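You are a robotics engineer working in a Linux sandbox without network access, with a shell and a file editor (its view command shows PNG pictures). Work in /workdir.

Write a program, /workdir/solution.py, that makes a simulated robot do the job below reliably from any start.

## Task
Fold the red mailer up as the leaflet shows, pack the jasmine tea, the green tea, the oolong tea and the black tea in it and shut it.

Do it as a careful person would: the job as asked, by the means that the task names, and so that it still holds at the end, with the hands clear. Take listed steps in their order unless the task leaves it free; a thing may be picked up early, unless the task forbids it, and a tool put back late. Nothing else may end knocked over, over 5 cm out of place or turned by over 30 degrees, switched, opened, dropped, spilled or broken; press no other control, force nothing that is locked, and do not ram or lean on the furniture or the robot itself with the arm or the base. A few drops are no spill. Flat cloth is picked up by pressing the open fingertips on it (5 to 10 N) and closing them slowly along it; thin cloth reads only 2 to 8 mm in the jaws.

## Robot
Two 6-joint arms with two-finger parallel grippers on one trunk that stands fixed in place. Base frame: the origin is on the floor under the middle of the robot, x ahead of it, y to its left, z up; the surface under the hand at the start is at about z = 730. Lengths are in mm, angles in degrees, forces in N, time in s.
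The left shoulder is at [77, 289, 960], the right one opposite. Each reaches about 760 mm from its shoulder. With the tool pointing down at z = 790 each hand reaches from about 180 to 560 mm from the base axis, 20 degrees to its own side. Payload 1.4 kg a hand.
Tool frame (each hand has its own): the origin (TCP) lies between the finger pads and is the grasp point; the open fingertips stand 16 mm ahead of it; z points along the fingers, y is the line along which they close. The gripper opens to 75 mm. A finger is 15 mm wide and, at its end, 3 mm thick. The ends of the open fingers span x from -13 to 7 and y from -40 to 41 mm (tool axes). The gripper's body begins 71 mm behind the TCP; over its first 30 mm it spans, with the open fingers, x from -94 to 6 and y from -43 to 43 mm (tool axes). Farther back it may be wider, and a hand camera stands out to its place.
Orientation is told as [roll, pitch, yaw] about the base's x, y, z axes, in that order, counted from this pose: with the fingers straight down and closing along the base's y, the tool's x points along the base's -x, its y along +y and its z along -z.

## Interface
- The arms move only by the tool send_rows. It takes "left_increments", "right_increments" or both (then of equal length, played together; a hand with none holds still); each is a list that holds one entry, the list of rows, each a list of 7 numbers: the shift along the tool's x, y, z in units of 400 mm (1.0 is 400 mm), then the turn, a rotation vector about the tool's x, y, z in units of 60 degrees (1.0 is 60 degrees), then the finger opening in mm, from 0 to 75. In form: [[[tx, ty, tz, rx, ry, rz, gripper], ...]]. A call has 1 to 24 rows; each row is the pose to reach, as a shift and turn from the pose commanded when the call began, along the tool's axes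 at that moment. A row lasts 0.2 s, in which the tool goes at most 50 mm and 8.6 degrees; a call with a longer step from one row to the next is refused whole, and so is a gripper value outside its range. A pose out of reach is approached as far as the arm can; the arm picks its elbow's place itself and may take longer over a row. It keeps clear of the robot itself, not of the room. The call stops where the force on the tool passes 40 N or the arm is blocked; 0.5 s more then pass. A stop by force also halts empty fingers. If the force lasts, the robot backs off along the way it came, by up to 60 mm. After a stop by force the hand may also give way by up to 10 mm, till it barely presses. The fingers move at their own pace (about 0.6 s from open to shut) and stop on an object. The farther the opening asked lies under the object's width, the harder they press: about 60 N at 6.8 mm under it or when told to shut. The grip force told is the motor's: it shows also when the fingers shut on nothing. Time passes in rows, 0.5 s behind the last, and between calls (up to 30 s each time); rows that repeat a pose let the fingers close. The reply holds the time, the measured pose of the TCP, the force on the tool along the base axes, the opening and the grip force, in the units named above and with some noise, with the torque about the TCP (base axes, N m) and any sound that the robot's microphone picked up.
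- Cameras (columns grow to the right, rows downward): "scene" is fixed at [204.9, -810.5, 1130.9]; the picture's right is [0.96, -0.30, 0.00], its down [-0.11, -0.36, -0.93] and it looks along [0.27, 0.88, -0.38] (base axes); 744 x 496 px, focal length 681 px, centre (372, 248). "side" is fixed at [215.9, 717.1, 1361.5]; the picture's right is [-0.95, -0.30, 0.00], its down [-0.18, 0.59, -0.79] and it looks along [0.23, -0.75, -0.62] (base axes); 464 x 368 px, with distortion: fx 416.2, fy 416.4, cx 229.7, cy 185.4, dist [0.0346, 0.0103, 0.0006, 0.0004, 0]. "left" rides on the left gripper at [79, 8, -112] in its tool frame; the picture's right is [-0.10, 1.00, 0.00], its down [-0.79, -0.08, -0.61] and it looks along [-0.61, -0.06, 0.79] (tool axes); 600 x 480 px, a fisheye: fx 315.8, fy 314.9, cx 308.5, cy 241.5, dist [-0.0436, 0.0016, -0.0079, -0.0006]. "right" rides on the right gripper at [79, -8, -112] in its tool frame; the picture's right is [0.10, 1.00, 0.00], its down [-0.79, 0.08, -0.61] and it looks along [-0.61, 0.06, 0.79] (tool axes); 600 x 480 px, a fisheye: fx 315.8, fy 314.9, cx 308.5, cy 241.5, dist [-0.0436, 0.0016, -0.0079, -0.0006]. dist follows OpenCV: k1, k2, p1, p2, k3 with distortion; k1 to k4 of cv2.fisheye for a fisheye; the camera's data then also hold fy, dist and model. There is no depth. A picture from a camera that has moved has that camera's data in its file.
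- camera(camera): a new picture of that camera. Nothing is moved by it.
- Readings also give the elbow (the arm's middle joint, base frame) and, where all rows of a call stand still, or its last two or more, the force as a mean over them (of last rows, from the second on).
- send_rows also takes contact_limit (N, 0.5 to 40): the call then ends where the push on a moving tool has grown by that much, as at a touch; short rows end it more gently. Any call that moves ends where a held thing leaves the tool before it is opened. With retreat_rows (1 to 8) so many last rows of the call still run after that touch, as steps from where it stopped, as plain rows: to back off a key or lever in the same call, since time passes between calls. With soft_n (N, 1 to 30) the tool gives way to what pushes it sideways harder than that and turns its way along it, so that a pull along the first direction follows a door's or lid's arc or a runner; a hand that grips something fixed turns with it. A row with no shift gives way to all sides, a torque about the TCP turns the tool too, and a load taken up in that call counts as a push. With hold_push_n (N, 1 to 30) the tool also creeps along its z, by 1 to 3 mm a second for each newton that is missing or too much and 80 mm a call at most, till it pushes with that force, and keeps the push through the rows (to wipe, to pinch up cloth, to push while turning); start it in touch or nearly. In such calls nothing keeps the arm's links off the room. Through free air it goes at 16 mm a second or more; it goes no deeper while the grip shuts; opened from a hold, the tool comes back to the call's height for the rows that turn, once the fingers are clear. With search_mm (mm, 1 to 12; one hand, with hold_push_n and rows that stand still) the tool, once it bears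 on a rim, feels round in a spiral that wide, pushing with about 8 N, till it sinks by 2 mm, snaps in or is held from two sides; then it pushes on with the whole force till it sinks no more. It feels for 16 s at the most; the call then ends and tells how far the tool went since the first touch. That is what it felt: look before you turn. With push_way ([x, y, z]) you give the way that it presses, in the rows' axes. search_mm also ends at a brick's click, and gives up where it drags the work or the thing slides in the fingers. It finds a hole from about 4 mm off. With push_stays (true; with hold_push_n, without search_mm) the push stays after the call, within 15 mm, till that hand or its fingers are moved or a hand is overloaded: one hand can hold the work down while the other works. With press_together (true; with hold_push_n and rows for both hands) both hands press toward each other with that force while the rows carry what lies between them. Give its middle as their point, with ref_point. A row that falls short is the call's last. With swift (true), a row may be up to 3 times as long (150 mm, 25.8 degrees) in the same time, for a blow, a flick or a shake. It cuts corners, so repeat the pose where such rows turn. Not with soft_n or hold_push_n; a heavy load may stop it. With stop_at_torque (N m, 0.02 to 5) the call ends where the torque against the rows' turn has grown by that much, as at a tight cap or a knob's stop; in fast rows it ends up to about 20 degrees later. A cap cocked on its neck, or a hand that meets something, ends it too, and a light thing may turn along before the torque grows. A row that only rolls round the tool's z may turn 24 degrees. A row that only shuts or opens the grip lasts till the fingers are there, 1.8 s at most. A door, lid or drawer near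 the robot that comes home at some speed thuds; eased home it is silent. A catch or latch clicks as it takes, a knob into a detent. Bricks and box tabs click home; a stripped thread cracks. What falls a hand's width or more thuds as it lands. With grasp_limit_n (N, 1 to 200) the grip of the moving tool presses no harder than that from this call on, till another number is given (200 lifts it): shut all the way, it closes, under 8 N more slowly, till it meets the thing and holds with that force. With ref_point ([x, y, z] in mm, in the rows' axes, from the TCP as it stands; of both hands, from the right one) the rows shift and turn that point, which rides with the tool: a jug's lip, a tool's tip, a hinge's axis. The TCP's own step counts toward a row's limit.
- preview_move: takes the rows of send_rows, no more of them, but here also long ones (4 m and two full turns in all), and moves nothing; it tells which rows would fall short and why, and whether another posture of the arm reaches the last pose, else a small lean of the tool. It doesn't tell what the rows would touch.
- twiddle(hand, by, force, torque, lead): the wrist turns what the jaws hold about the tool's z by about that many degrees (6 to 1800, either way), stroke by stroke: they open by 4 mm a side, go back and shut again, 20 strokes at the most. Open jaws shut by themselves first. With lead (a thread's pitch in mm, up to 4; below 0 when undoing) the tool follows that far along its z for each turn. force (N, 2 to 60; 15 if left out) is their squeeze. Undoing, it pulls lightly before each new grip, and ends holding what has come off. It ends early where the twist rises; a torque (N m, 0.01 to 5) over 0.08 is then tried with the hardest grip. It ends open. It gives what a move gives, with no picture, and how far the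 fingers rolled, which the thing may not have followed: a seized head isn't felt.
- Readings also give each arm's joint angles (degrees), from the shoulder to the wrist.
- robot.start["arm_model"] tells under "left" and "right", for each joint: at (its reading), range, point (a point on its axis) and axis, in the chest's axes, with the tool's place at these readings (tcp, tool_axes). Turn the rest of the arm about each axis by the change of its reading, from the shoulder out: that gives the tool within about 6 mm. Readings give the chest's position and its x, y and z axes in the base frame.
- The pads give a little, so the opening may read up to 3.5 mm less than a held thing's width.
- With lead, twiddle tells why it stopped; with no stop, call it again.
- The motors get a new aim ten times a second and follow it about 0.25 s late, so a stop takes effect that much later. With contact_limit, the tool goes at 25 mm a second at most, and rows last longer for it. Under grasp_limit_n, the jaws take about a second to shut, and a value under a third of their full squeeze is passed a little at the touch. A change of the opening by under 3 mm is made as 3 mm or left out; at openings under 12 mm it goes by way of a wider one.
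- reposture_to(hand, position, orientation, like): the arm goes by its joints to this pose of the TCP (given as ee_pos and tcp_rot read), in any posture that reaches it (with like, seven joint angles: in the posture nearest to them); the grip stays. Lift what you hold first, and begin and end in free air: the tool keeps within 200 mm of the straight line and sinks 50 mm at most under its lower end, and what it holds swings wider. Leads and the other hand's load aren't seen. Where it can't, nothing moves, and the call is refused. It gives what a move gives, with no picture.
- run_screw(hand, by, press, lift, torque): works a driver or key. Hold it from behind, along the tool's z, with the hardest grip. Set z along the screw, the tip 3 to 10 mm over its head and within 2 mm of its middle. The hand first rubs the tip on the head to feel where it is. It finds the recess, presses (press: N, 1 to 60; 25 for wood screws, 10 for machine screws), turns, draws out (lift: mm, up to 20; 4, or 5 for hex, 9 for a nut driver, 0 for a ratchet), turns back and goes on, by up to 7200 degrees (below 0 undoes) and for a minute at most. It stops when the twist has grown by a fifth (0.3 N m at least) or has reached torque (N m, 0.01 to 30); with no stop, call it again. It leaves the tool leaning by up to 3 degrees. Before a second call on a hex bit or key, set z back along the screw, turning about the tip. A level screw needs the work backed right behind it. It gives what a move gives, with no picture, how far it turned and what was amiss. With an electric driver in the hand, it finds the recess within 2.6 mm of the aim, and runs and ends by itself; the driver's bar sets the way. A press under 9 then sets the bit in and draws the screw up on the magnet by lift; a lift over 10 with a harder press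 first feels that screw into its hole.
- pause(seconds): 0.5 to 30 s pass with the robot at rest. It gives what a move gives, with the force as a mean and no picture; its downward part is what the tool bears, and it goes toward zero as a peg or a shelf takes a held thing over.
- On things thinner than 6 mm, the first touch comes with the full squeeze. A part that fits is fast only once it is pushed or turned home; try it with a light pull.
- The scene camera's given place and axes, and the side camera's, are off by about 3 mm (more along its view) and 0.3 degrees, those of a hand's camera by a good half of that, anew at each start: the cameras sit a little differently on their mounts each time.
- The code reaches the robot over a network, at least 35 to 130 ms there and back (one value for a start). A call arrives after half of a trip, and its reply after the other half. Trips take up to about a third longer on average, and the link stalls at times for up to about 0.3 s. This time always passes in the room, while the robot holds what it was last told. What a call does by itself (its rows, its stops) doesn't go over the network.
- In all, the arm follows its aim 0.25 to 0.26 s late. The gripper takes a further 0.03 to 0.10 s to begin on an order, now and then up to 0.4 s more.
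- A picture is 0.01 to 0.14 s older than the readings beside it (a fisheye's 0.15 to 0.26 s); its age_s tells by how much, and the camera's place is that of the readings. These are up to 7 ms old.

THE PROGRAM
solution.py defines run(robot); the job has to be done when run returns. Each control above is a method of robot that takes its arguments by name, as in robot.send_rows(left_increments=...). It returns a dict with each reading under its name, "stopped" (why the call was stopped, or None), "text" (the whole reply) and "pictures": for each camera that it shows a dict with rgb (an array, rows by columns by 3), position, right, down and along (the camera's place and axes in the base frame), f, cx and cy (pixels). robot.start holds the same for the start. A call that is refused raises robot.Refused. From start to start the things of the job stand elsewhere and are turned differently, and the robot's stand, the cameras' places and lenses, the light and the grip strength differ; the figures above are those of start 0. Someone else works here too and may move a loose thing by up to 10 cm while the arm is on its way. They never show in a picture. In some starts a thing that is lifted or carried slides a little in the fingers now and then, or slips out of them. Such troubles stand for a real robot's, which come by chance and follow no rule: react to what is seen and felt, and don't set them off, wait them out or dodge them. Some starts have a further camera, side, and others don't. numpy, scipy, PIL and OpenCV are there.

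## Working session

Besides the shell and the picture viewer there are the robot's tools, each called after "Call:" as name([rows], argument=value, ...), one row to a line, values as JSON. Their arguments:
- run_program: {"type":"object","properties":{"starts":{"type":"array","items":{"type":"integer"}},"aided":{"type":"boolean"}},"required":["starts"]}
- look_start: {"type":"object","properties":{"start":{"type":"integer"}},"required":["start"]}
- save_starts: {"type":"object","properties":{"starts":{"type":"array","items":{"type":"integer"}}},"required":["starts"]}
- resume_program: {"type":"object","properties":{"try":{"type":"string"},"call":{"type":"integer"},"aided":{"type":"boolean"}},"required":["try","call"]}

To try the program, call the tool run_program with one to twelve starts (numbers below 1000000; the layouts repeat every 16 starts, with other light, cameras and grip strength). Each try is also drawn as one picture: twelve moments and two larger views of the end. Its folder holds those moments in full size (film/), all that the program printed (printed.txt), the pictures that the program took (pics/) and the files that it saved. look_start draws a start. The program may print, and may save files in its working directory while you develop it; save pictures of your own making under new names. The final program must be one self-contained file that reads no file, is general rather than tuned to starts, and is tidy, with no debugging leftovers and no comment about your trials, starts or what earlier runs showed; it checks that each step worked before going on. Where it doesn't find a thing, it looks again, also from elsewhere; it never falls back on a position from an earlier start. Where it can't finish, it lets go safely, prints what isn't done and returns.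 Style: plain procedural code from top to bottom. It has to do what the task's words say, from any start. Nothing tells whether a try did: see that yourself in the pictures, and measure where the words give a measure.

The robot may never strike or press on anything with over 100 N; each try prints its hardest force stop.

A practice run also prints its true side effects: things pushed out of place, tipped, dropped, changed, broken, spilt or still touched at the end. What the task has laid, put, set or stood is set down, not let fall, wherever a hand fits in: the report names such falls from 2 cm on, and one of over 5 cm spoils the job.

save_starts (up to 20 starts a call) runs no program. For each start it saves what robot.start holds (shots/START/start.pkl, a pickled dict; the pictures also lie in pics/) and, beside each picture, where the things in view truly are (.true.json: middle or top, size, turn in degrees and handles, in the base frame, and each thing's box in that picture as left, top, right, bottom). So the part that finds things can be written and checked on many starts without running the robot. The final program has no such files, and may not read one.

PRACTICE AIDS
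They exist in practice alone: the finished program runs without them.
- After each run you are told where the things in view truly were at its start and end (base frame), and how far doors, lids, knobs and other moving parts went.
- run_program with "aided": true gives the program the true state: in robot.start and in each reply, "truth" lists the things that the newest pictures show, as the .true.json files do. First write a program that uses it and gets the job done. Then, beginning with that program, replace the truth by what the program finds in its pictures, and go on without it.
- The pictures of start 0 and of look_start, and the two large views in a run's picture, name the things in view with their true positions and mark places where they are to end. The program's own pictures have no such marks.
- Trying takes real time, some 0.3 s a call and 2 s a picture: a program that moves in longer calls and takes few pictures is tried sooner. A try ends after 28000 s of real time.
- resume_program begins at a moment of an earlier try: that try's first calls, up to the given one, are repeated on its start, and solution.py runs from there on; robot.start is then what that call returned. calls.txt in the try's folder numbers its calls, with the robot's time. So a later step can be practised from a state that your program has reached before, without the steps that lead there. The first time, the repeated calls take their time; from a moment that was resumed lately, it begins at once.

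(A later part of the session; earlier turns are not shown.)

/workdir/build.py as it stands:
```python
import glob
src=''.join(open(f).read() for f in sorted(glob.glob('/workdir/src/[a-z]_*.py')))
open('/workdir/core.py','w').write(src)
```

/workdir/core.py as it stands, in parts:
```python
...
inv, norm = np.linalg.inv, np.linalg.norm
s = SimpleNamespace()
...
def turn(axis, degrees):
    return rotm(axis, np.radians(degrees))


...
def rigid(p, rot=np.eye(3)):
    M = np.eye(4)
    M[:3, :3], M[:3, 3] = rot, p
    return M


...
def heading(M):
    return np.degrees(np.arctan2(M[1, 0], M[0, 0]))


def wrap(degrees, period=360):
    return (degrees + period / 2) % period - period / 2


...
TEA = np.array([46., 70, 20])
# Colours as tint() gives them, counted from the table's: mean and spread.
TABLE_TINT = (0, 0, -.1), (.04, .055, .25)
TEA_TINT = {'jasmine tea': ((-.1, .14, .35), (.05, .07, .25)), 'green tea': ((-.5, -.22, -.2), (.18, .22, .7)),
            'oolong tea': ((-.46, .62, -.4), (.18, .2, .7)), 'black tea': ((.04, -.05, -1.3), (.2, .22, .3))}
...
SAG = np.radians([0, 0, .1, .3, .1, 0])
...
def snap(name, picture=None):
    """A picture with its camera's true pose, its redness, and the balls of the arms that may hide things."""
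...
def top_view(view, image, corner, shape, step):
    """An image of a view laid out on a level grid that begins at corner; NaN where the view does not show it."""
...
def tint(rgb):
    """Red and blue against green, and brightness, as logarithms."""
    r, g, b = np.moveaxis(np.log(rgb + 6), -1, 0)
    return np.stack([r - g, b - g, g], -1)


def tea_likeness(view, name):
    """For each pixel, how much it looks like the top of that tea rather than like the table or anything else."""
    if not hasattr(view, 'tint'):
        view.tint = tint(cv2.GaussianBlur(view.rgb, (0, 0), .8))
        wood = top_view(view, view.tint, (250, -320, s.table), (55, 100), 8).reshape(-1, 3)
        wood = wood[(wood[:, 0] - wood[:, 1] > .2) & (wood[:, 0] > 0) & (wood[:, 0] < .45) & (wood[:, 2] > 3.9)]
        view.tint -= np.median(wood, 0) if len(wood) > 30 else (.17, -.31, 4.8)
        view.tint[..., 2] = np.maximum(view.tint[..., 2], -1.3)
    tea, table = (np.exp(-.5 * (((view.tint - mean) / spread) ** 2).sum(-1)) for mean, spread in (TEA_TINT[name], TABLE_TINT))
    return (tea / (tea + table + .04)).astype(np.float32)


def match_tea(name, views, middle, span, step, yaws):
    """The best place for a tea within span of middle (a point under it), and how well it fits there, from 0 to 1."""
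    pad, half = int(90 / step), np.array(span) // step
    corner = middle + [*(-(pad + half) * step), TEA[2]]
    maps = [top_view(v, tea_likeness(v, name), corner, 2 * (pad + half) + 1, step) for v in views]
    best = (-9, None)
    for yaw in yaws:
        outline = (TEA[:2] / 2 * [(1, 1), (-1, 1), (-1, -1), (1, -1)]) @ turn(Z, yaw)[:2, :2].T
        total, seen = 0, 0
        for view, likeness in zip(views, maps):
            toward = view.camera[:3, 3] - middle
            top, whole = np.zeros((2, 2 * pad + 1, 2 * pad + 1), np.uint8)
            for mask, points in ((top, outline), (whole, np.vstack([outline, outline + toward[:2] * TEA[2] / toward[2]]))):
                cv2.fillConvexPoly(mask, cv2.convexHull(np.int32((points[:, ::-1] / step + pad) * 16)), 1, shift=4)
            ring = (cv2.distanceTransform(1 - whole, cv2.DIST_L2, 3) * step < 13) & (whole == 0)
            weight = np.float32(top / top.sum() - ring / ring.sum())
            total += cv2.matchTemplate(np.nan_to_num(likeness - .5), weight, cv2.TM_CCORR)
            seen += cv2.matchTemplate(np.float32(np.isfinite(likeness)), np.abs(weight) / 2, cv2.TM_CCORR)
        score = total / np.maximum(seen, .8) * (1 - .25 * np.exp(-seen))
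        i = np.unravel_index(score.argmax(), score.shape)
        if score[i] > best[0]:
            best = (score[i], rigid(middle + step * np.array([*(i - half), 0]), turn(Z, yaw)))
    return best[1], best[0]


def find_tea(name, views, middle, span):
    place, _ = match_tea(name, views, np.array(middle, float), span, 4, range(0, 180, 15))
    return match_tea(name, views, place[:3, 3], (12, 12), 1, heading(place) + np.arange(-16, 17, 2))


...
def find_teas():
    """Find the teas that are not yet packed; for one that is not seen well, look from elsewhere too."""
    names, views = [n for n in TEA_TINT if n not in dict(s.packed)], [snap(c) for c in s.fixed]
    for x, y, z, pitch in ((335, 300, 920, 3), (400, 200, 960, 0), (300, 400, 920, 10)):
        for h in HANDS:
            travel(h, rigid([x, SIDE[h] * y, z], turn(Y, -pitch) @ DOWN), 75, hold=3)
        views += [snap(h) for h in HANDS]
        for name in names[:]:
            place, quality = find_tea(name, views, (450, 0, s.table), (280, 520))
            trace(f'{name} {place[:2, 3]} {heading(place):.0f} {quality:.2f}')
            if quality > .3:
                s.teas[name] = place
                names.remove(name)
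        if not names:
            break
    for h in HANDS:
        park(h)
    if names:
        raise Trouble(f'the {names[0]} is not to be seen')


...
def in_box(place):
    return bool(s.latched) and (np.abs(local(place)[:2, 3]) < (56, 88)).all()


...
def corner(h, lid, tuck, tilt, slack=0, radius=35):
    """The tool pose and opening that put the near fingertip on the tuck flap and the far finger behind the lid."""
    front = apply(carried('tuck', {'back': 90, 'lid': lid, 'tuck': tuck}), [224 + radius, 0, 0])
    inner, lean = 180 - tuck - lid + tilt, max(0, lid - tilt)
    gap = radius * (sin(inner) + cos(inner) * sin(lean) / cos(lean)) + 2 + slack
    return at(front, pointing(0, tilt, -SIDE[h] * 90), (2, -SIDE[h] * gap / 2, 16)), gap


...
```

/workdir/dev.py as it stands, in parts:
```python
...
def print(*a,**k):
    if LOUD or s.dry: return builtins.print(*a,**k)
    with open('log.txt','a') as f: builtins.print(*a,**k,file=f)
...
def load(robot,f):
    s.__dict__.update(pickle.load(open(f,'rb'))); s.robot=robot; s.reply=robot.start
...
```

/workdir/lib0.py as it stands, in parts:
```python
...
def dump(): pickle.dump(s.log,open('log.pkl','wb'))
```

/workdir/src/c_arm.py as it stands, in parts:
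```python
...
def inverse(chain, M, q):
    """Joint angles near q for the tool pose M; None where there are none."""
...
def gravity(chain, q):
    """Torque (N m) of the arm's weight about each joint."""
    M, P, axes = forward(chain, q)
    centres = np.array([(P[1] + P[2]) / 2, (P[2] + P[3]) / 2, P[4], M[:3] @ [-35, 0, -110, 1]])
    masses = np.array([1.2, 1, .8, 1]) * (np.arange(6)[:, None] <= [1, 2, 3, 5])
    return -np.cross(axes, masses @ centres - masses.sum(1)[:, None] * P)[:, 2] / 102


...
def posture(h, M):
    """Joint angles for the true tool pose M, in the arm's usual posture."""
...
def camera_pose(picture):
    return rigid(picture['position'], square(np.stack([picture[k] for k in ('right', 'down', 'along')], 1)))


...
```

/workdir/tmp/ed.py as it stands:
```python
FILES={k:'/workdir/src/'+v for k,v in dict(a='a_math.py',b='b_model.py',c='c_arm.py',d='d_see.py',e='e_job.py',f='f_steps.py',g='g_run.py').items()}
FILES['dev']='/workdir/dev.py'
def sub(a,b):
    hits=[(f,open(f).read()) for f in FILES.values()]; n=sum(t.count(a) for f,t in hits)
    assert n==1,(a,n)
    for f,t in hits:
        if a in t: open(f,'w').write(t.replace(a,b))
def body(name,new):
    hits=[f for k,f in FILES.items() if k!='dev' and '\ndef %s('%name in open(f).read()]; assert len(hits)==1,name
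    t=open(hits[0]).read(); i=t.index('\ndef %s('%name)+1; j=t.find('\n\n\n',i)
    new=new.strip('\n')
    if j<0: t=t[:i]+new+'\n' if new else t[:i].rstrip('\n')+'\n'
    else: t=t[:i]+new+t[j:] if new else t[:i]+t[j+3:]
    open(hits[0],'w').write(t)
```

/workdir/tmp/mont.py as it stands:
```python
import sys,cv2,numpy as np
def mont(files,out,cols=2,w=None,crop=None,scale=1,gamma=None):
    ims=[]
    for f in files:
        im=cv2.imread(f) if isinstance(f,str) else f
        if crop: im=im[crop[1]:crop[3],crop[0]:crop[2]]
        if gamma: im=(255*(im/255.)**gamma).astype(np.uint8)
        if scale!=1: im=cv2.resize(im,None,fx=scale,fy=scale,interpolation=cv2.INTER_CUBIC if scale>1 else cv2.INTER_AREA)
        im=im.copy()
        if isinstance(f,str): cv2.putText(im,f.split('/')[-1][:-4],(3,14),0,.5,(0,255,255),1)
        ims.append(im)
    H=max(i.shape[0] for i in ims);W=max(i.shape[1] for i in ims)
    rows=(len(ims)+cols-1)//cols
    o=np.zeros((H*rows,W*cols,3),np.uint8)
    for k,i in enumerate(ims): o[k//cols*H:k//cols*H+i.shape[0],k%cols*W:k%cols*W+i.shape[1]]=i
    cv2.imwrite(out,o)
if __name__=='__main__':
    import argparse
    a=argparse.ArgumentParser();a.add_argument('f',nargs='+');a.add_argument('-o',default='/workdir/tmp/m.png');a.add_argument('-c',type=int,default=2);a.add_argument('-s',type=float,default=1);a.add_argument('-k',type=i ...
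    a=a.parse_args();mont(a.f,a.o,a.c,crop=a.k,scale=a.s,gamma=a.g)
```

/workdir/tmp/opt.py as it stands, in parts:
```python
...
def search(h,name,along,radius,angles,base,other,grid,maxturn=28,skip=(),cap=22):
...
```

```bash
cd /workdir; cat > tmp/teaset.py <<'EOF'
import sys; sys.path.insert(0,'/workdir')
from dev import *
import json,glob,re
from PIL import Image
def truth(k):
    T={}
    for f in glob.glob(f'/workdir/shots/{k%16}/**/*.true.json',recursive=True):
        d=json.load(open(f))
        for t in (d if isinstance(d,list) else d.get('things',[])):
            if t['name'].endswith(' tea'): T[t['name']]=(*t['centre'][:2],t['yaw'])
    return T
def pic(f):
    p=json.load(open(f[:-4]+'.json')); p['rgb']=np.array(Image.open(f).convert('RGB')); return p
def setq(h,p):
    a=s.arm[h]; M=camera_pose(p)@inv(a.told_mount); q=inverse(a.read,M,posture(h,M)); a.q=q+SAG*gravity(a.read,q)
def views_of(run):
    d='/workdir/runs/'+run
    c=int(re.search(r'## make_room call (\d+)',open(d+'/log.txt').read())[1])
    s.__dict__.update(pickle.load(open(d+f'/c{c}.pkl','rb'))); s.dry=True
    fs=sorted(glob.glob(d+'/pics/*.png'),key=lambda f:int(f.split('/')[-1].split('_')[0]))
    sc=[i for i,f in enumerate(fs) if f.endswith('scene.png') and not f.split('/')[-1].startswith('000')]
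    i=sc[3]; n=len(s.fixed); P=[(f.split('_')[-1][:-4],pic(f),f) for f in fs[i:i+n+2]]
    V=[snap(c,p) for c,p,f in P[:n]]
    for c,p,f in P[n:]: setq(c,p); s.arm[c].gap=75
    V+=[snap(c,p) for c,p,f in P[n:]]
    return V,[f for c,p,f in P]
if __name__=='__main__':
    for run in sys.argv[1:]:
        V,F=views_of(run); T=truth(int(run.split('start')[1]))
        print(run,[f.split('/')[-1][:-4] for f in F],end=' ')
        for n in TEA_TINT:
            p,q=find_tea(n,V,(450,0,s.table),(280,520)); p2,q2=find_tea(n,V,(*T[n][:2],s.table),(16,16))
            print(n[:3],'%.2f/%.2f e%.0f'%(q,q2,norm(p[:2,3]-T[n][:2])),end=' | ')
        print()
EOF
cd runs; ls -d 113_* 112_* | xargs -P 8 -n 1 python ../tmp/teaset.py; nproc
```

```text
112_start5 ['045_scene', '046_side', '049_left', '050_right'] jas 0.84/0.84 e3 | gre 0.80/0.80 e7 | ool 0.82/0.82 e5 | bla 0.74/0.74 e10 | 
113_start1 ['045_scene', '046_side', '049_left', '050_right'] jas 0.85/0.85 e6 | gre 0.78/0.78 e8 | ool 0.88/0.88 e7 | bla 0.71/0.71 e9 | 
112_start1 ['045_scene', '046_side', '049_left', '050_right'] jas 0.85/0.85 e6 | gre 0.77/0.77 e8 | ool 0.88/0.88 e7 | bla 0.72/0.72 e9 | 
112_start2 ['045_scene', '046_side', '049_left', '050_right'] jas 0.77/0.77 e3 | gre 0.84/0.84 e3 | ool 0.82/0.82 e6 | bla 0.59/0.59 e3 | 
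112_start4 ['045_scene', '046_side', '049_left', '050_right'] jas 0.80/0.80 e5 | gre 0.79/0.79 e7 | ool 0.82/0.82 e7 | bla 0.74/0.74 e10 | 
113_start0 ['045_scene', '046_side', '049_left', '050_right'] jas 0.86/0.86 e3 | gre 0.85/0.85 e3 | ool 0.82/0.82 e3 | bla 0.75/0.75 e6 | 
112_start7 ['045_scene', '046_side', '049_left', '050_right'] jas 0.79/0.79 e4 | gre 0.74/0.74 e2 | ool 0.85/0.85 e5 | bla 0.74/0.74 e6 | 
112_start8 ['045_scene', '046_side', '049_left', '050_right'] jas 0.86/0.86 e6 | gre 0.80/0.80 e6 | ool 0.84/0.84 e6 | bla 0.76/0.76 e8 | 
113_start10 ['045_scene', '046_side', '049_left', '050_right'] jas 0.81/0.81 e6 | gre 0.68/0.68 e7 | ool 0.85/0.85 e6 | bla 0.63/0.63 e9 | 
113_start14 ['045_scene', '046_side', '049_left', '050_right'] jas 0.52/0.39 e596 | gre 0.79/0.79 e7 | ool 0.83/0.83 e4 | bla 0.69/0.69 e5 | 
113_start11 ['045_scene', '046_side', '049_left', '050_right'] jas 0.84/0.84 e8 | gre 0.80/0.80 e7 | ool 0.87/0.87 e9 | bla 0.59/0.44 e665 | 
113_start12 ['045_scene', '046_side', '049_left', '050_right'] jas 0.86/0.86 e17 | gre 0.84/0.84 e18 | ool 0.81/0.81 e17 | bla 0.69/0.69 e18 | 
113_start13 ['045_scene', '046_side', '049_left', '050_right'] jas 0.85/0.85 e2 | gre 0.75/0.75 e4 | ool 0.84/0.84 e3 | bla 0.74/0.74 e5 | 
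113_start5 ['045_scene', '046_side', '049_left', '050_right'] jas 0.84/0.84 e3 | gre 0.80/0.80 e7 | ool 0.82/0.82 e5 | bla 0.74/0.74 e10 | 
113_start3 ['045_scene', '046_side', '049_left', '050_right'] jas 0.85/0.86 e6 | gre 0.80/0.80 e8 | ool 0.81/0.81 e7 | bla 0.78/0.78 e8 | 
113_start15 ['045_scene', '046_side', '049_left', '050_right'] jas 0.82/0.82 e8 | gre 0.85/0.85 e7 | ool 0.84/0.84 e7 | bla 0.61/0.61 e5 | 
113_start7 ['045_scene', '046_side', '049_left', '051_right'] jas 0.79/0.79 e4 | gre 0.73/0.73 e2 | ool 0.85/0.85 e5 | bla 0.73/0.73 e6 | 
113_start8 ['045_scene', '046_side', '049_left', '050_right'] jas 0.86/0.86 e5 | gre 0.80/0.80 e6 | ool 0.84/0.84 e6 | bla 0.76/0.76 e7 | 
2
```

```bash
cd /workdir/runs; python ../tmp/mont.py 113_start11/pics/0{45_scene,46_side,49_left,50_right}.png 113_start14/pics/0{45_scene,46_side,49_left,50_right}.png -c 4 -s 0.66; grep -E "^(jas|gre|ool|bla)" 113_start14/log.txt | cut -c1-60; head -5 113_start12/log.txt
```

```text
blank 0.91 T 336 -97 -28  
jasmine tea [ 727. -275.] 47 0.53 T 336 -97 -28  
green tea [ 282. -416.] 135 0.79 T 336 -97 -28  
oolong tea [520. 166.] 133 0.85 T 336 -97 -28  
black tea [ 522. -395.] 6 0.69 T 336 -97 -28  
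## find_and_calibrate call 2 t 1.6 real 1
blank 0.93 T 406 -111 13  
calibrated 14 3.7 [ 389.2 -111.7  732.8] 12.7 T 406 -111 13  
  sv 36 off [-17.   3.] -0.3 moved 0 0 q 0.98 0s 
## make_room call 36 t 57.8 real 70
```

View /workdir/tmp/m.png

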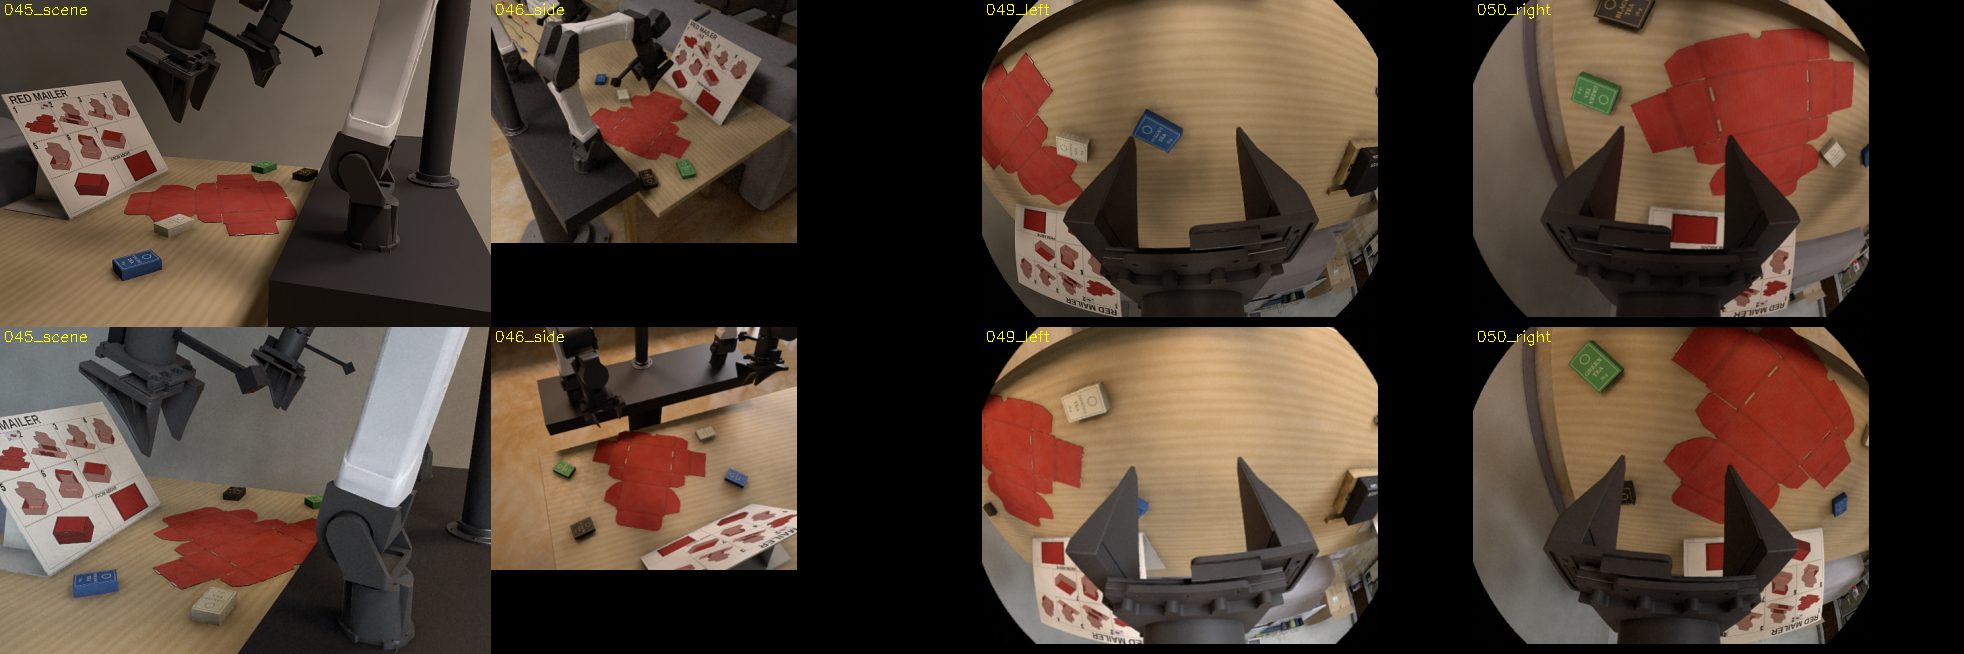

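```bash
cd /workdir; cat > tmp/t3.py <<'EOF'
from teaset import *
np.set_printoptions(precision=2,suppress=True)
out={}
for d in sorted(glob.glob('/workdir/runs/113_*'))+['/workdir/runs/112_start2','/workdir/runs/112_start4']:
    run=d.split('/')[-1]; V,F=views_of(run); T=truth(int(run.split('start')[1]))
    out[run]=(V,T,s.table)
    p,q=find_tea('jasmine tea',V,(*T['jasmine tea'][:2],s.table),(24,24))
    print(run,end=' ')
    for v in V:
        m=top_view(v,v.tint,p[:3,3]+[-12,-12,20],(9,9),3).reshape(-1,3)
        if np.isfinite(m).all(1).mean()>.5: print(v.name[:2],np.nanmedian(m,0),end=' ')
        del v.tint
    print()
pickle.dump(out,open('/workdir/tmp/teaviews.pkl','wb'))
EOF
cd tmp; python t3.py
```

```text
113_start0 sc [-0.09  0.1   0.34] si [-0.1   0.14  0.37] le [-0.11  0.15  0.41] 
113_start1 sc [-0.1   0.13  0.24] si [-0.1   0.15  0.38] le [-0.1   0.14  0.27] 
113_start10 sc [-0.11  0.16  0.31] si [-0.1   0.11  0.23] 
113_start11 sc [-0.11  0.14  0.3 ] le [-0.11  0.14  0.28] ri [-0.11  0.14  0.38] 
113_start12 le [-0.1   0.14  0.16] 
113_start13 sc [-0.1   0.15  0.33] si [-0.09  0.09  0.2 ] ri [-0.11  0.15  0.31] 
113_start14 sc [-0.06  0.07  0.09] si [-0.05  0.02 -0.02] le [-0.06  0.06  0.14] 
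113_start15 sc [-0.1   0.13  0.1 ] si [-0.09  0.1   0.1 ] le [-0.11  0.14  0.17] 
113_start3 sc [-0.11  0.16  0.28] si [-0.11  0.14  0.19] le [-0.12  0.15  0.28] ri [-0.09  0.14  0.35] 
113_start5 sc [-0.1   0.15  0.42] si [-0.1   0.12  0.35] le [-0.11  0.15  0.38] 
113_start7 sc [-0.11  0.14  0.36] si [-0.13  0.17  0.3 ] le [-0.12  0.15  0.36] 
113_start8 sc [-0.1   0.14  0.4 ] si [-0.1   0.14  0.3 ] le [-0.13  0.17  0.2 ] ri [-0.11  0.15  0.32] 
112_start2 sc [-0.08  0.09  0.18] si [-0.08  0.07  0.17] le [-0.12  0.14  0.11] ri [-0.09  0.12  0.18] 
112_start4 sc [-0.11  0.15  0.34] si [-0.08  0.07  0.21] le [-0.11  0.13  0.06] ri [-0.1   0.13  0.21] 
```

```bash
cd /workdir/tmp; cat > e1.py <<'EOF'
from ed import *
sub("""TABLE_TINT = (0, 0, -.1), (.04, .055, .25)
TEA_TINT = {'jasmine tea': ((-.1, .14, .35), (.05, .07, .25)),""","""TABLE_TINT = (0, 0, -.1), (.028, .04, .3)
TEA_TINT = {'jasmine tea': ((-.08, .115, .17), (.055, .06, .3)),""")
body('tea_likeness','''
def tea_likeness(view, name):
    """For each pixel, how much it looks like the top of that tea, and how little like what may lie round a tea."""
    if not hasattr(view, 'tint'):
        view.tint = tint(cv2.GaussianBlur(view.rgb, (0, 0), .8))
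        wood = top_view(view, view.tint, (250, -320, s.table), (55, 100), 8).reshape(-1, 3)
        wood = wood[(wood[:, 0] - wood[:, 1] > .2) & (wood[:, 0] > 0) & (wood[:, 0] < .45) & (wood[:, 2] > 3.9)]
        view.tint -= np.median(wood, 0) if len(wood) > 30 else (.17, -.31, 4.8)
        view.tint[..., 2] = np.maximum(view.tint[..., 2], -1.3)

    def like(mean, spread):
        return np.exp(-.5 * (((view.tint - mean) / spread) ** 2).sum(-1))

    tea = like(*TEA_TINT[name])
    tea /= tea + like(*TABLE_TINT) + .04
    ground = np.minimum(1, view.red + 2 * like((0, 0, -.2), (.06, .08, .6)))
    return np.dstack([tea, np.maximum(tea, .7 * (1 - ground))]).astype(np.float32)
''')
sub("""            weight = np.float32(top / top.sum() - ring / ring.sum())
            total += cv2.matchTemplate(np.nan_to_num(likeness - .5), weight, cv2.TM_CCORR)""","""            weight = np.float32(np.dstack([top / top.sum(), ring / -ring.sum()]))
            total += cv2.matchTemplate(np.nan_to_num(likeness - .5), weight, cv2.TM_CCORR)""")
EOF
cp -r ../src ../old/v113; python e1.py; cd ..; python build.py; cat > tmp/t4.py <<'EOF'
from teaset import *
import core
D=pickle.load(open('/workdir/tmp/teaviews.pkl','rb'))
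runs=list(D)[int(sys.argv[1])::2]
for run in runs:
    V,T,s.table=D[run]
    if len(sys.argv)>2: V=[v for v in V if v.name!='side']
    print(run.ljust(12),end=' ')
    for n in TEA_TINT:
        p2,q2=find_tea(n,V,(*T[n][:2],s.table),(24,24))
        tv=core.top_view
        def masked(view,image,corner,shape,step):
            o=tv(view,image,corner,shape,step)
            if image.shape[-1]==2:
                g=np.array(corner[:2])+step*np.stack(np.indices(shape),-1); o[norm(g-p2[:2,3],axis=-1)<55]=0
            return o
        core.top_view=masked
        p,q=find_tea(n,V,(450,0,s.table),(280,520)); core.top_view=tv
        print(n[:3],'%.2f/%.2f e%.0f a%.0f'%(q2,q,norm(p2[:2,3]-T[n][:2]),wrap(heading(p2)-T[n][2],180)),p[:2,3].astype(int) if q>.3 else '',end=' | ')
    print()
EOF
cd tmp; (python t4.py 0 & python t4.py 1; wait)
```

```text
(no output)
```

```bash
cd /workdir/tmp; cat log.txt; rm log.txt; sed -i 's/^import core/import core; s.dry=True/' t4.py
```

```text
113_start0   113_start1   jas 0.79/0.54 e4 a0 [ 199 -326] | jas 0.75/0.49 e6 a0 [ 640 -279] | gre 0.79/0.24 e3 a-1  | gre 0.57/0.40 e8 a-1 [652 500] | ool 0.77/0.19 e3 a3  | ool 0.85/0.42 e7 a-1 [652 500] | bla 0.72/0.26 e6 a1  | 
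113_start10  bla 0.66/0.42 e9 a0 [ 202 -178] | 
113_start11  jas 0.64/0.39 e6 a2 [ 732 -264] | jas 0.78/0.55 e8 a1 [ 651 -298] | gre 0.54/0.38 e8 a1 [581 522] | gre 0.75/0.41 e7 a1 [583 415] | ool 0.80/0.41 e6 a0 [581 522] | ool 0.83/0.43 e9 a0 [583 415] | bla 0.56/0.41 e9 a7 [581 522] | 
113_start12  bla 0.44/0.42 e5 a3 [182 320] | 
113_start13  jas 0.81/0.51 e16 a-2 [ 715 -311] | jas 0.76/0.42 e2 a0 [ 715 -350] | gre 0.81/0.43 e18 a1 [445 386] | gre 0.67/0.25 e4 a1  | ool 0.76/0.45 e16 a-2 [445 386] | ool 0.80/0.19 e1 a-1  | bla 0.67/0.45 e18 a0 [445 386] | 
113_start14  bla 0.72/0.27 e5 a1  | 
113_start15  jas 0.38/0.50 e2 a-3 [ 728 -275] | jas 0.83/0.43 e7 a0 [ 679 -208] | gre 0.42/0.43 e6 a0 [554 404] | gre 0.80/0.33 e6 a0 [695 526] | ool 0.74/0.49 e5 a-1 [560 397] | bla 0.62/0.45 e6 a-3 [187 -98] | 
113_start3   ool 0.76/0.34 e6 a1 [709 526] | jas 0.77/0.55 e6 a1 [ 683 -238] | bla 0.56/0.44 e5 a-1 [ 183 -142] | 
113_start5   gre 0.75/0.20 e8 a-1  | jas 0.74/0.38 e4 a-0 [221 486] | ool 0.76/0.19 e7 a1  | gre 0.78/0.36 e7 a3 [591 532] | bla 0.75/0.31 e8 a0 [ 440 -201] | 
113_start7   ool 0.78/0.38 e5 a-1 [591 532] | jas 0.63/0.39 e4 a2 [298 382] | bla 0.73/0.38 e10 a-4 [591 532] | 
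113_start8   gre 0.65/0.23 e3 a-4  | jas 0.78/0.64 e6 a0 [184 480] | ool 0.69/0.12 e4 a-1  | gre 0.44/0.40 e6 a0 [588 532] | bla 0.69/0.29 e7 a-1  | 
112_start2   ool 0.74/0.44 e6 a0 [588 532] | jas 0.78/0.46 e2 a1 [262  76] | bla 0.59/0.44 e7 a1 [588 532] | 
112_start4   gre 0.79/0.25 e3 a1  | jas 0.79/0.55 e7 a0 [179 449] | ool 0.78/0.22 e6 a1  | gre 0.69/0.34 e7 a-0 [644 465] | bla 0.57/0.22 e3 a2  | 
ool 0.78/0.35 e7 a1 [645 466] | bla 0.64/0.35 e9 a3 [645 466] | 
```

```bash
cd /workdir/tmp; cat > e1.py <<'EOF'
from ed import *
sub("""    tea /= tea + like(*TABLE_TINT) + .04
    ground = np.minimum(1, view.red + 2 * like((0, 0, -.2), (.06, .08, .6)))
    return np.dstack([tea, np.maximum(tea, .7 * (1 - ground))]).astype(np.float32)""","""    ground = np.minimum(1, view.red + 2 * like((0, 0, -.2), (.06, .08, .6)))
    return np.dstack([tea / (tea + like(*TABLE_TINT) + .04), ground, np.ones_like(tea)]).astype(np.float32)""")
sub('''how much it looks like the top of that tea, and how little like what may lie round a tea."""''','''how much it looks like the top of that tea, how much like the table or the mailer, and 1."""''')
body('match_tea','''
def match_tea(name, views, middle, span, step, yaws):
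    """The best place for a tea within span of middle (a point under it), and how well it fits there, from 0 to 1:
    its top is to look like the tea, and a ring round it is not."""
    pad, half = int(90 / step), np.array(span) // step
    corner = middle + [*(-(pad + half) * step), TEA[2]]
    maps = [cv2.split(np.nan_to_num(top_view(v, tea_likeness(v, name), corner, 2 * (pad + half) + 1, step))) for v in views]
    best = (-9, None)
    for yaw in yaws:
        outline = (TEA[:2] / 2 * [(1, 1), (-1, 1), (-1, -1), (1, -1)]) @ turn(Z, yaw)[:2, :2].T
        sums = 0
        for view, (tea, ground, seen) in zip(views, maps):
            toward = view.camera[:3, 3] - middle
            top, whole = np.zeros((2, 2 * pad + 1, 2 * pad + 1), np.uint8)
            for mask, points in ((top, outline), (whole, np.vstack([outline, outline + toward[:2] * TEA[2] / toward[2]]))):
                cv2.fillConvexPoly(mask, cv2.convexHull(np.int32((points[:, ::-1] / step + pad) * 16)), 1, shift=4)
            ring = (cv2.distanceTransform(1 - whole, cv2.DIST_L2, 3) * step < 13) & (whole == 0)
            sums = sums + np.array([cv2.matchTemplate(image, np.float32(mask / mask.sum()), cv2.TM_CCORR)
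                                    for image, mask in ((tea, top), (seen, top), (tea, ring), (ground, ring), (seen, ring))])
        on_top, top_seen, in_ring, ground, ring_seen = sums
        score = (on_top / (top_seen + .15) - in_ring / (ring_seen + .05)) * np.minimum(1, 1.8 * ground / (ring_seen + .1))
        i = np.unravel_index(score.argmax(), score.shape)
        if score[i] > best[0]:
            best = (score[i], rigid(middle + step * np.array([*(i - half), 0]), turn(Z, yaw)))
    return best[1], best[0]
''')
EOF
python e1.py; cd ..; python build.py; cd tmp; sed -i 's/image.shape\[-1\]==2/image is not view.__dict__.get("tint")/; s/o\[norm(g-p2\[:2,3\],axis=-1)<55\]=0/o[norm(g-p2[:2,3],axis=-1)<55,0]=0/' t4.py; time (python t4.py 0 > o0 & python t4.py 1 > o1; wait); cat o0 o1
```

```text
113_start0   jas 0.76/0.53 e4 a0 [ 197 -326] | gre 0.80/0.23 e2 a-1  | ool 0.79/0.16 e3 a3  | bla 0.69/0.30 e6 a1  | 
113_start10  jas 0.62/0.41 e6 a2 [ 730 -261] | gre 0.63/0.29 e7 a1  | ool 0.82/0.09 e6 a0  | bla 0.59/0.33 e9 a3 [ 457 -186] | 
113_start12  jas 0.80/0.50 e16 a-2 [ 714 -310] | gre 0.78/0.25 e18 a1  | ool 0.79/0.22 e17 a-2  | bla 0.65/0.42 e18 a0 [200 235] | 
113_start14  jas 0.63/0.49 e5 a0 [ 727 -275] | gre 0.39/0.14 e6 a0  | ool 0.79/0.16 e4 a1  | bla 0.64/0.48 e5 a-1 [187 -98] | 
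113_start3   jas 0.77/0.54 e6 a1 [205  84] | gre 0.75/0.23 e8 a-1  | ool 0.79/0.15 e7 a1  | bla 0.74/0.25 e8 a0  | 
113_start7   jas 0.60/0.35 e4 a2 [298 381] | gre 0.67/0.22 e2 a-4  | ool 0.81/0.12 e5 a-1  | bla 0.70/0.36 e6 a1 [215   4] | 
112_start2   jas 0.77/0.45 e2 a1 [263  74] | gre 0.78/0.26 e4 a3  | ool 0.78/0.12 e6 a1  | bla 0.55/0.25 e3 a2  | 
113_start1   jas 0.77/0.57 e6 a0 [ 167 -122] | gre 0.67/0.22 e8 a-1  | ool 0.85/0.09 e7 a-1  | bla 0.67/0.42 e9 a0 [ 202 -177] | 
113_start11  jas 0.79/0.53 e8 a1 [ 651 -299] | gre 0.75/0.23 e7 a0  | ool 0.83/0.09 e9 a0  | bla 0.41/0.52 e5 a3 [720  84] | 
113_start13  jas 0.77/0.41 e2 a0 [ 716 -350] | gre 0.70/0.26 e4 a1  | ool 0.81/0.08 e3 a-1  | bla 0.69/0.32 e5 a1 [184 342] | 
113_start15  jas 0.82/0.51 e8 a1 [ 693 -202] | gre 0.80/0.26 e7 a0  | ool 0.82/0.08 e7 a1  | bla 0.58/0.40 e5 a-1 [212 183] | 
113_start5   jas 0.70/0.40 e4 a-0 [ 742 -144] | gre 0.76/0.23 e7 a3  | ool 0.79/0.09 e5 a-1  | bla 0.71/0.24 e10 a-4  | 
113_start8   jas 0.76/0.61 e6 a0 [183 480] | gre 0.47/0.25 e5 a0  | ool 0.81/0.15 e5 a0  | bla 0.71/0.22 e7 a1  | 
112_start4   jas 0.78/0.50 e6 a0 [180 448] | gre 0.74/0.26 e7 a-0  | ool 0.78/0.08 e7 a1  | bla 0.70/0.42 e10 a3 [724  97] | 
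real	1m10.542s
user	2m14.275s
sys	0m3.777s
```

```bash
cd /workdir/tmp; cat > t5.py <<'EOF'
from teaset import *
from mont import mont
D=pickle.load(open('/workdir/tmp/teaviews.pkl','rb')); ims=[]
for run in ('113_start14','113_start8','113_start11'):
    V,T,s.table=D[run]
    for v in V:
        l=tea_likeness(v,'jasmine tea'); im=np.uint8(np.dstack([l[...,0],l[...,1],tea_likeness(v,'black tea')[...,0]])*255)
        ims.append(cv2.resize(im,(480,360)))
mont(ims,'m.png',4)
EOF
python t5.py
```

```text
(no output)
```

View /workdir/tmp/m.png

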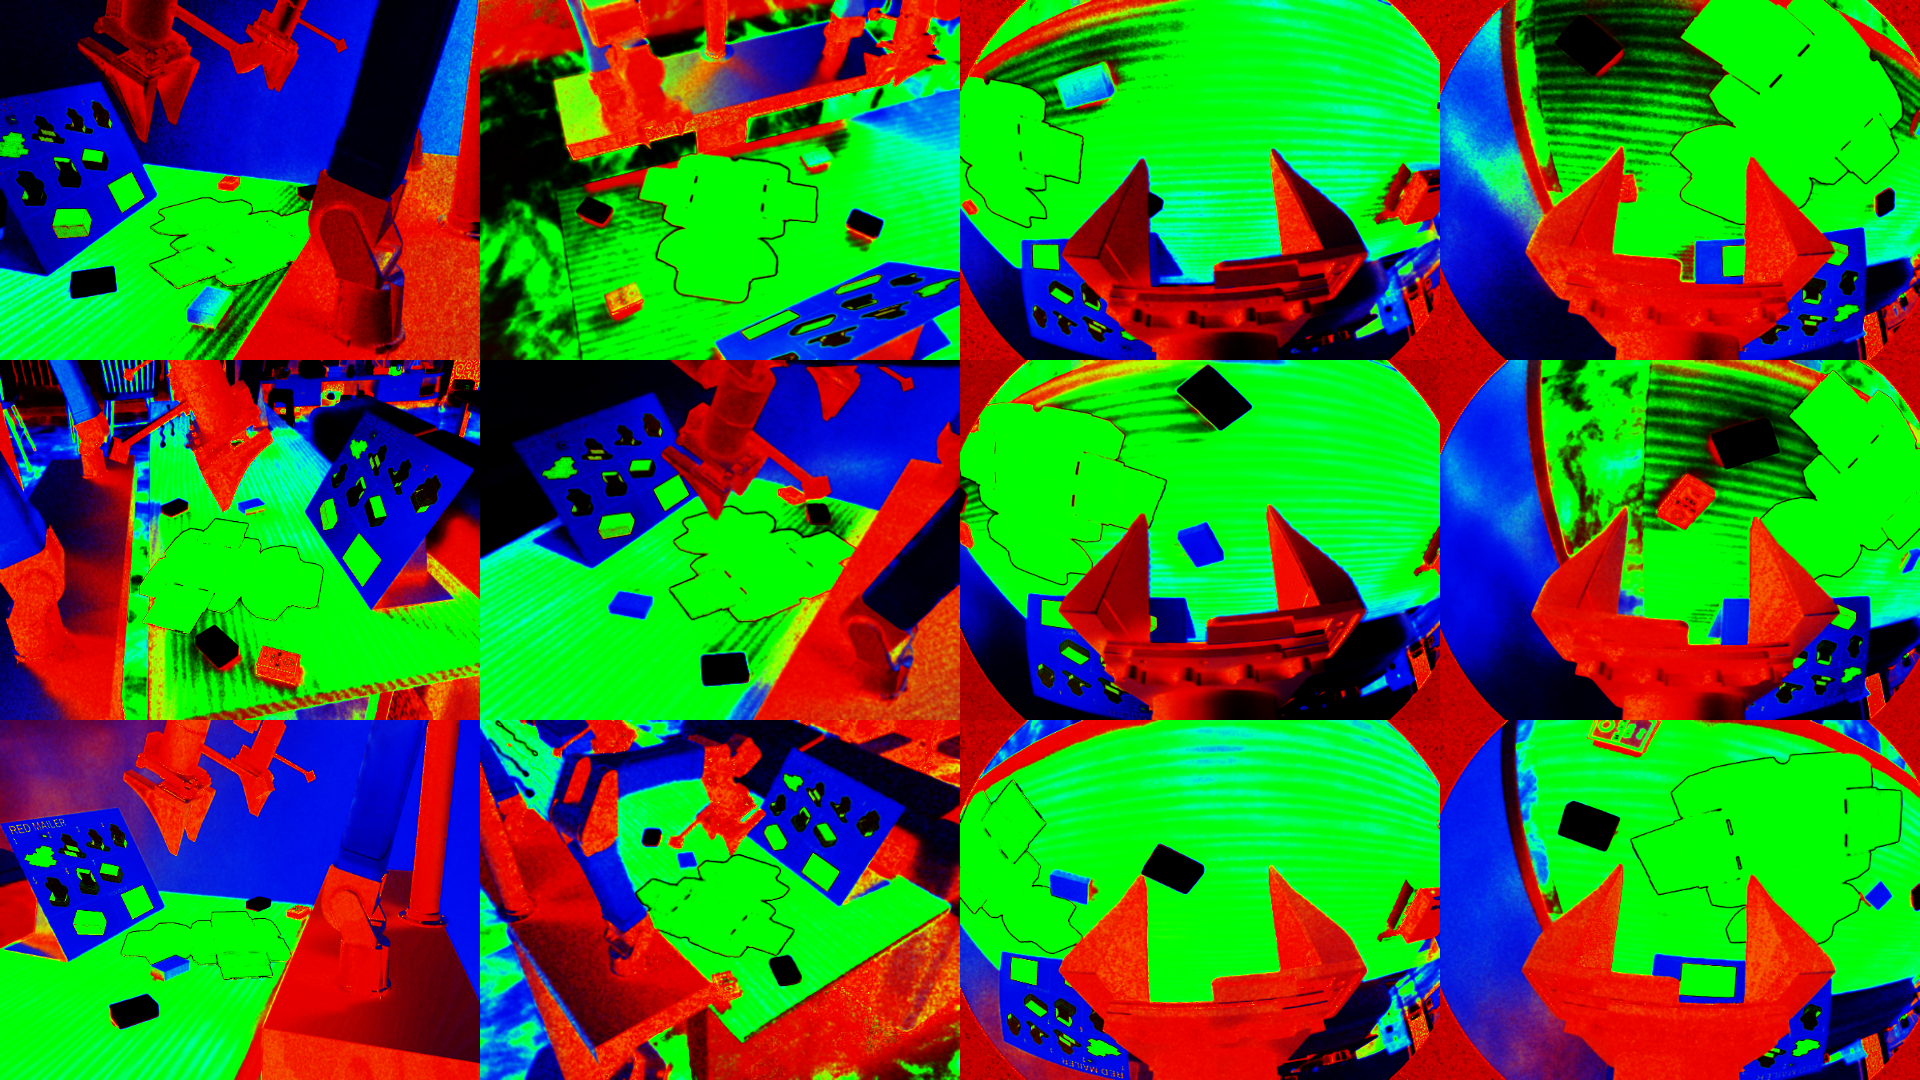

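```bash
cd /workdir/tmp; cat > e1.py <<'EOF'
from ed import *
sub("""    ground = np.minimum(1, view.red + 2 * like((0, 0, -.2), (.06, .08, .6)))
""","""    ground = np.minimum(1, 2 * like((.04, -.06, -.2), (.055, .08, .5)))
""")
sub("how much like the table or the mailer, and 1.","how much like the table, and 1.")
sub("""        score = (on_top / (top_seen + .15) - in_ring / (ring_seen + .05)) * np.minimum(1, 1.8 * ground / (ring_seen + .1))
""","""        score = on_top / (top_seen + .15) - in_ring / (ring_seen + .05)
        if not in_box(rigid(middle)):
            score *= np.minimum(1, 1.6 * ground / (ring_seen + .1))
""")
sub("its top is to look like the tea, and a ring round it is not.","its top is to look like the tea, and a ring round it like something else, outside the box like the table.")
EOF
python e1.py; cd ..; python build.py; cd tmp; sed -i 's/^import core; s.dry=True/import core; s.dry=True; s.latched=set()/' t4.py; time (python t4.py 0 > o0 & python t4.py 1 > o1; wait); cat o0 o1
```

```text
113_start0   jas 0.76/0.49 e4 a0 [ 200 -321] | gre 0.80/0.23 e2 a-1  | ool 0.66/0.12 e4 a5  | bla 0.69/0.27 e6 a1  | 
113_start10  jas 0.59/0.34 e6 a2 [224 -65] | gre 0.57/0.25 e9 a-3  | ool 0.82/0.09 e6 a0  | bla 0.59/0.22 e9 a3  | 
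113_start12  jas 0.80/0.41 e16 a-2 [ 711 -309] | gre 0.78/0.25 e18 a1  | ool 0.79/0.22 e17 a-2  | bla 0.65/0.18 e18 a0  | 
113_start14  jas 0.63/0.43 e5 a0 [ 675 -223] | gre 0.73/0.12 e7 a0  | ool 0.68/0.13 e6 a-1  | bla 0.64/0.37 e5 a-1 [ 217 -318] | 
113_start3   jas 0.77/0.46 e6 a1 [ 675 -231] | gre 0.75/0.23 e8 a-1  | ool 0.79/0.11 e7 a1  | bla 0.74/0.25 e8 a0  | 
113_start7   jas 0.58/0.28 e4 a1  | gre 0.67/0.22 e2 a-4  | ool 0.34/0.11 e4 a-1  | bla 0.70/0.23 e6 a1  | 
112_start2   jas 0.77/0.45 e2 a1 [263  74] | gre 0.78/0.26 e4 a3  | ool 0.78/0.12 e6 a1  | bla 0.55/0.28 e3 a2  | 
113_start1   jas 0.77/0.35 e6 a0 [ 632 -272] | gre 0.72/0.22 e8 a-1  | ool 0.85/0.08 e7 a-1  | bla 0.67/0.27 e9 a0  | 
113_start11  jas 0.79/0.47 e8 a1 [ 648 -303] | gre 0.69/0.23 e7 a0  | ool 0.83/0.08 e9 a0  | bla 0.41/0.36 e5 a3 [708  95] | 
113_start13  jas 0.77/0.34 e2 a0 [ 712 -348] | gre 0.66/0.25 e5 a1  | ool 0.79/0.08 e1 a-1  | bla 0.69/0.32 e5 a1 [184 342] | 
113_start15  jas 0.82/0.41 e8 a1 [ 678 -212] | gre 0.75/0.26 e6 a1  | ool 0.82/0.08 e7 a1  | bla 0.58/0.25 e5 a-1  | 
113_start5   jas 0.70/0.31 e4 a-0 [ 742 -147] | gre 0.76/0.23 e7 a3  | ool 0.79/0.08 e5 a-1  | bla 0.71/0.19 e10 a-4  | 
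113_start8   jas 0.76/0.44 e6 a0 [ 648 -163] | gre 0.73/0.25 e6 a0  | ool 0.81/0.12 e5 a0  | bla 0.71/0.23 e7 a1  | 
112_start4   jas 0.78/0.47 e6 a0 [181 447] | gre 0.73/0.26 e7 a-0  | ool 0.78/0.08 e7 a1  | bla 0.70/0.29 e10 a3  | 
real	1m12.217s
user	2m17.843s
sys	0m4.135s
```

```bash
cd /workdir/tmp; cat > e1.py <<'EOF'
from ed import *
sub("2 * like((.04, -.06, -.2), (.055, .08, .5))","2 * like((.03, -.04, -.1), (.06, .085, .5))")
sub("score *= np.minimum(1, 1.6 * ground / (ring_seen + .1))","score *= np.minimum(1, .3 + 1.1 * ground / (ring_seen + .1))")
sub("""    for x, y, z, pitch in ((335, 300, 920, 3), (400, 200, 960, 0), (300, 400, 920, 10)):""","""    for x, y, z, pitch, sure in ((335, 300, 920, 3, .56), (290, 390, 900, 0, .52), (450, 200, 940, 10, .35)):""")
sub("""            if quality > .3:
                s.teas[name] = place""","""            if quality > sure:
                s.teas[name] = place""")
sub("find_tea(name, views, (450, 0, s.table), (280, 520))","find_tea(name, views, (455, 0, s.table), (235 if sure > .5 else 280, 520))")
EOF
python e1.py; cd ..; python build.py; cd tmp; sed -i 's/(450,0,s.table),(280,520)/(455,0,s.table),(235,520)/' t4.py;  (python t4.py 0 > o0 & python t4.py 1 > o1; wait); cat o0 o1;  (python t4.py 0 n > o0 & python t4.py 1 n > o1; wait); cat o0 o1
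```

```text
113_start0   jas 0.76/0.46 e4 a0 [ 212 -334] | gre 0.80/0.23 e2 a-1  | ool 0.79/0.14 e3 a3  | bla 0.69/0.31 e6 a1 [ 596 -446] | 
113_start10  jas 0.62/0.36 e6 a2 [224 -65] | gre 0.59/0.25 e9 a-3  | ool 0.82/0.09 e6 a0  | bla 0.59/0.25 e9 a3  | 
113_start12  jas 0.80/0.38 e16 a-2 [ 699 -300] | gre 0.78/0.25 e18 a1  | ool 0.79/0.22 e17 a-2  | bla 0.65/0.14 e18 a0  | 
113_start14  jas 0.63/0.45 e5 a0 [ 678 -225] | gre 0.73/0.13 e7 a0  | ool 0.79/0.14 e4 a1  | bla 0.64/0.36 e5 a-1 [ 218 -317] | 
113_start3   jas 0.77/0.48 e6 a1 [ 678 -234] | gre 0.75/0.23 e8 a-1  | ool 0.79/0.11 e7 a1  | bla 0.74/0.25 e8 a0  | 
113_start7   jas 0.60/0.27 e4 a2  | gre 0.67/0.22 e2 a-4  | ool 0.64/0.12 e4 a-1  | bla 0.70/0.23 e6 a1  | 
112_start2   jas 0.77/0.45 e2 a1 [263  74] | gre 0.78/0.26 e4 a3  | ool 0.78/0.12 e6 a1  | bla 0.55/0.23 e3 a2  | 
113_start1   jas 0.77/0.39 e6 a0 [ 634 -274] | gre 0.69/0.22 e8 a-1  | ool 0.85/0.08 e7 a-1  | bla 0.67/0.27 e9 a0  | 
113_start11  jas 0.79/0.50 e8 a1 [ 650 -304] | gre 0.75/0.23 e7 a0  | ool 0.83/0.08 e9 a0  | bla 0.41/0.36 e5 a3 [699  93] | 
113_start13  jas 0.77/0.35 e2 a0 [ 699 -350] | gre 0.70/0.26 e4 a1  | ool 0.81/0.08 e3 a-1  | bla 0.69/0.15 e5 a1  | 
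113_start15  jas 0.82/0.42 e8 a1 [ 678 -211] | gre 0.80/0.26 e7 a0  | ool 0.82/0.08 e7 a1  | bla 0.58/0.34 e5 a-1 [211 180] | 
113_start5   jas 0.70/0.34 e4 a-0 [222 483] | gre 0.76/0.23 e7 a3  | ool 0.79/0.09 e5 a-1  | bla 0.71/0.19 e10 a-4  | 
113_start8   jas 0.76/0.46 e6 a0 [ 649 -163] | gre 0.73/0.25 e6 a0  | ool 0.81/0.12 e5 a0  | bla 0.71/0.23 e7 a1  | 
112_start4   jas 0.78/0.32 e6 a0 [ 632 -262] | gre 0.74/0.26 e7 a-0  | ool 0.78/0.08 e7 a1  | bla 0.70/0.29 e10 a3  | 
113_start0   jas 0.73/0.47 e4 a0 [211   2] | gre 0.79/0.23 e3 a-1  | ool 0.76/0.22 e4 a3  | bla 0.69/0.31 e6 a1 [ 596 -446] | 
113_start10  jas 0.65/0.56 e5 a2 [223 -59] | gre 0.54/0.34 e9 a-3 [ 554 -201] | ool 0.82/0.12 e6 a0  | bla 0.60/0.30 e11 a3 [ 459 -189] | 
113_start12  jas 0.79/0.46 e17 a-2 [211 159] | gre 0.78/0.24 e19 a1  | ool 0.77/0.29 e18 a-2  | bla 0.62/0.20 e20 a0  | 
113_start14  jas 0.74/0.49 e5 a0 [ 672 -223] | gre 0.58/0.12 e7 a0  | ool 0.77/0.14 e5 a1  | bla 0.73/0.23 e11 a-1  | 
113_start3   jas 0.74/0.48 e5 a-1 [ 678 -234] | gre 0.80/0.22 e8 a-1  | ool 0.76/0.11 e7 a1  | bla 0.73/0.27 e8 a0  | 
113_start7   jas 0.68/0.43 e4 a0 [ 298 -100] | gre 0.64/0.30 e3 a-4 [ 488 -162] | ool 0.81/0.11 e5 a-1  | bla 0.71/0.44 e14 a14 [ 222 -220] | 
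112_start2   jas 0.75/0.48 e2 a1 [262  73] | gre 0.77/0.26 e4 a1  | ool 0.79/0.11 e12 a1  | bla 0.52/0.37 e6 a6 [ 211 -528] | 
113_start1   jas 0.80/0.40 e6 a0 [ 630 -270] | gre 0.64/0.22 e8 a1  | ool 0.85/0.08 e7 a-1  | bla 0.64/0.35 e10 a-1 [ 433 -209] | 
113_start11  jas 0.79/0.52 e8 a1 [ 655 -311] | gre 0.74/0.26 e7 a1  | ool 0.83/0.08 e9 a0  | bla 0.39/0.38 e1 a1 [699  91] | 
113_start13  jas 0.72/0.37 e2 a0 [253 462] | gre 0.61/0.25 e12 a4  | ool 0.82/0.09 e3 a-1  | bla 0.68/0.21 e3 a3  | 
113_start15  jas 0.81/0.47 e8 a1 [ 676 -212] | gre 0.79/0.25 e7 a0  | ool 0.80/0.14 e6 a1  | bla 0.65/0.41 e8 a-6 [211 166] | 
113_start5   jas 0.74/0.41 e5 a-0 [221 400] | gre 0.75/0.22 e8 a3  | ool 0.75/0.11 e4 a-1  | bla 0.72/0.23 e12 a-2  | 
113_start8   jas 0.73/0.46 e6 a0 [ 649 -163] | gre 0.74/0.24 e6 a0  | ool 0.77/0.12 e5 a0  | bla 0.71/0.37 e8 a-1 [ 211 -200] | 
112_start4   jas 0.76/0.48 e7 a1 [677  80] | gre 0.73/0.30 e8 a-0 [ 356 -279] | ool 0.76/0.11 e7 a1  | bla 0.68/0.37 e8 a3 [ 481 -257] | 
```

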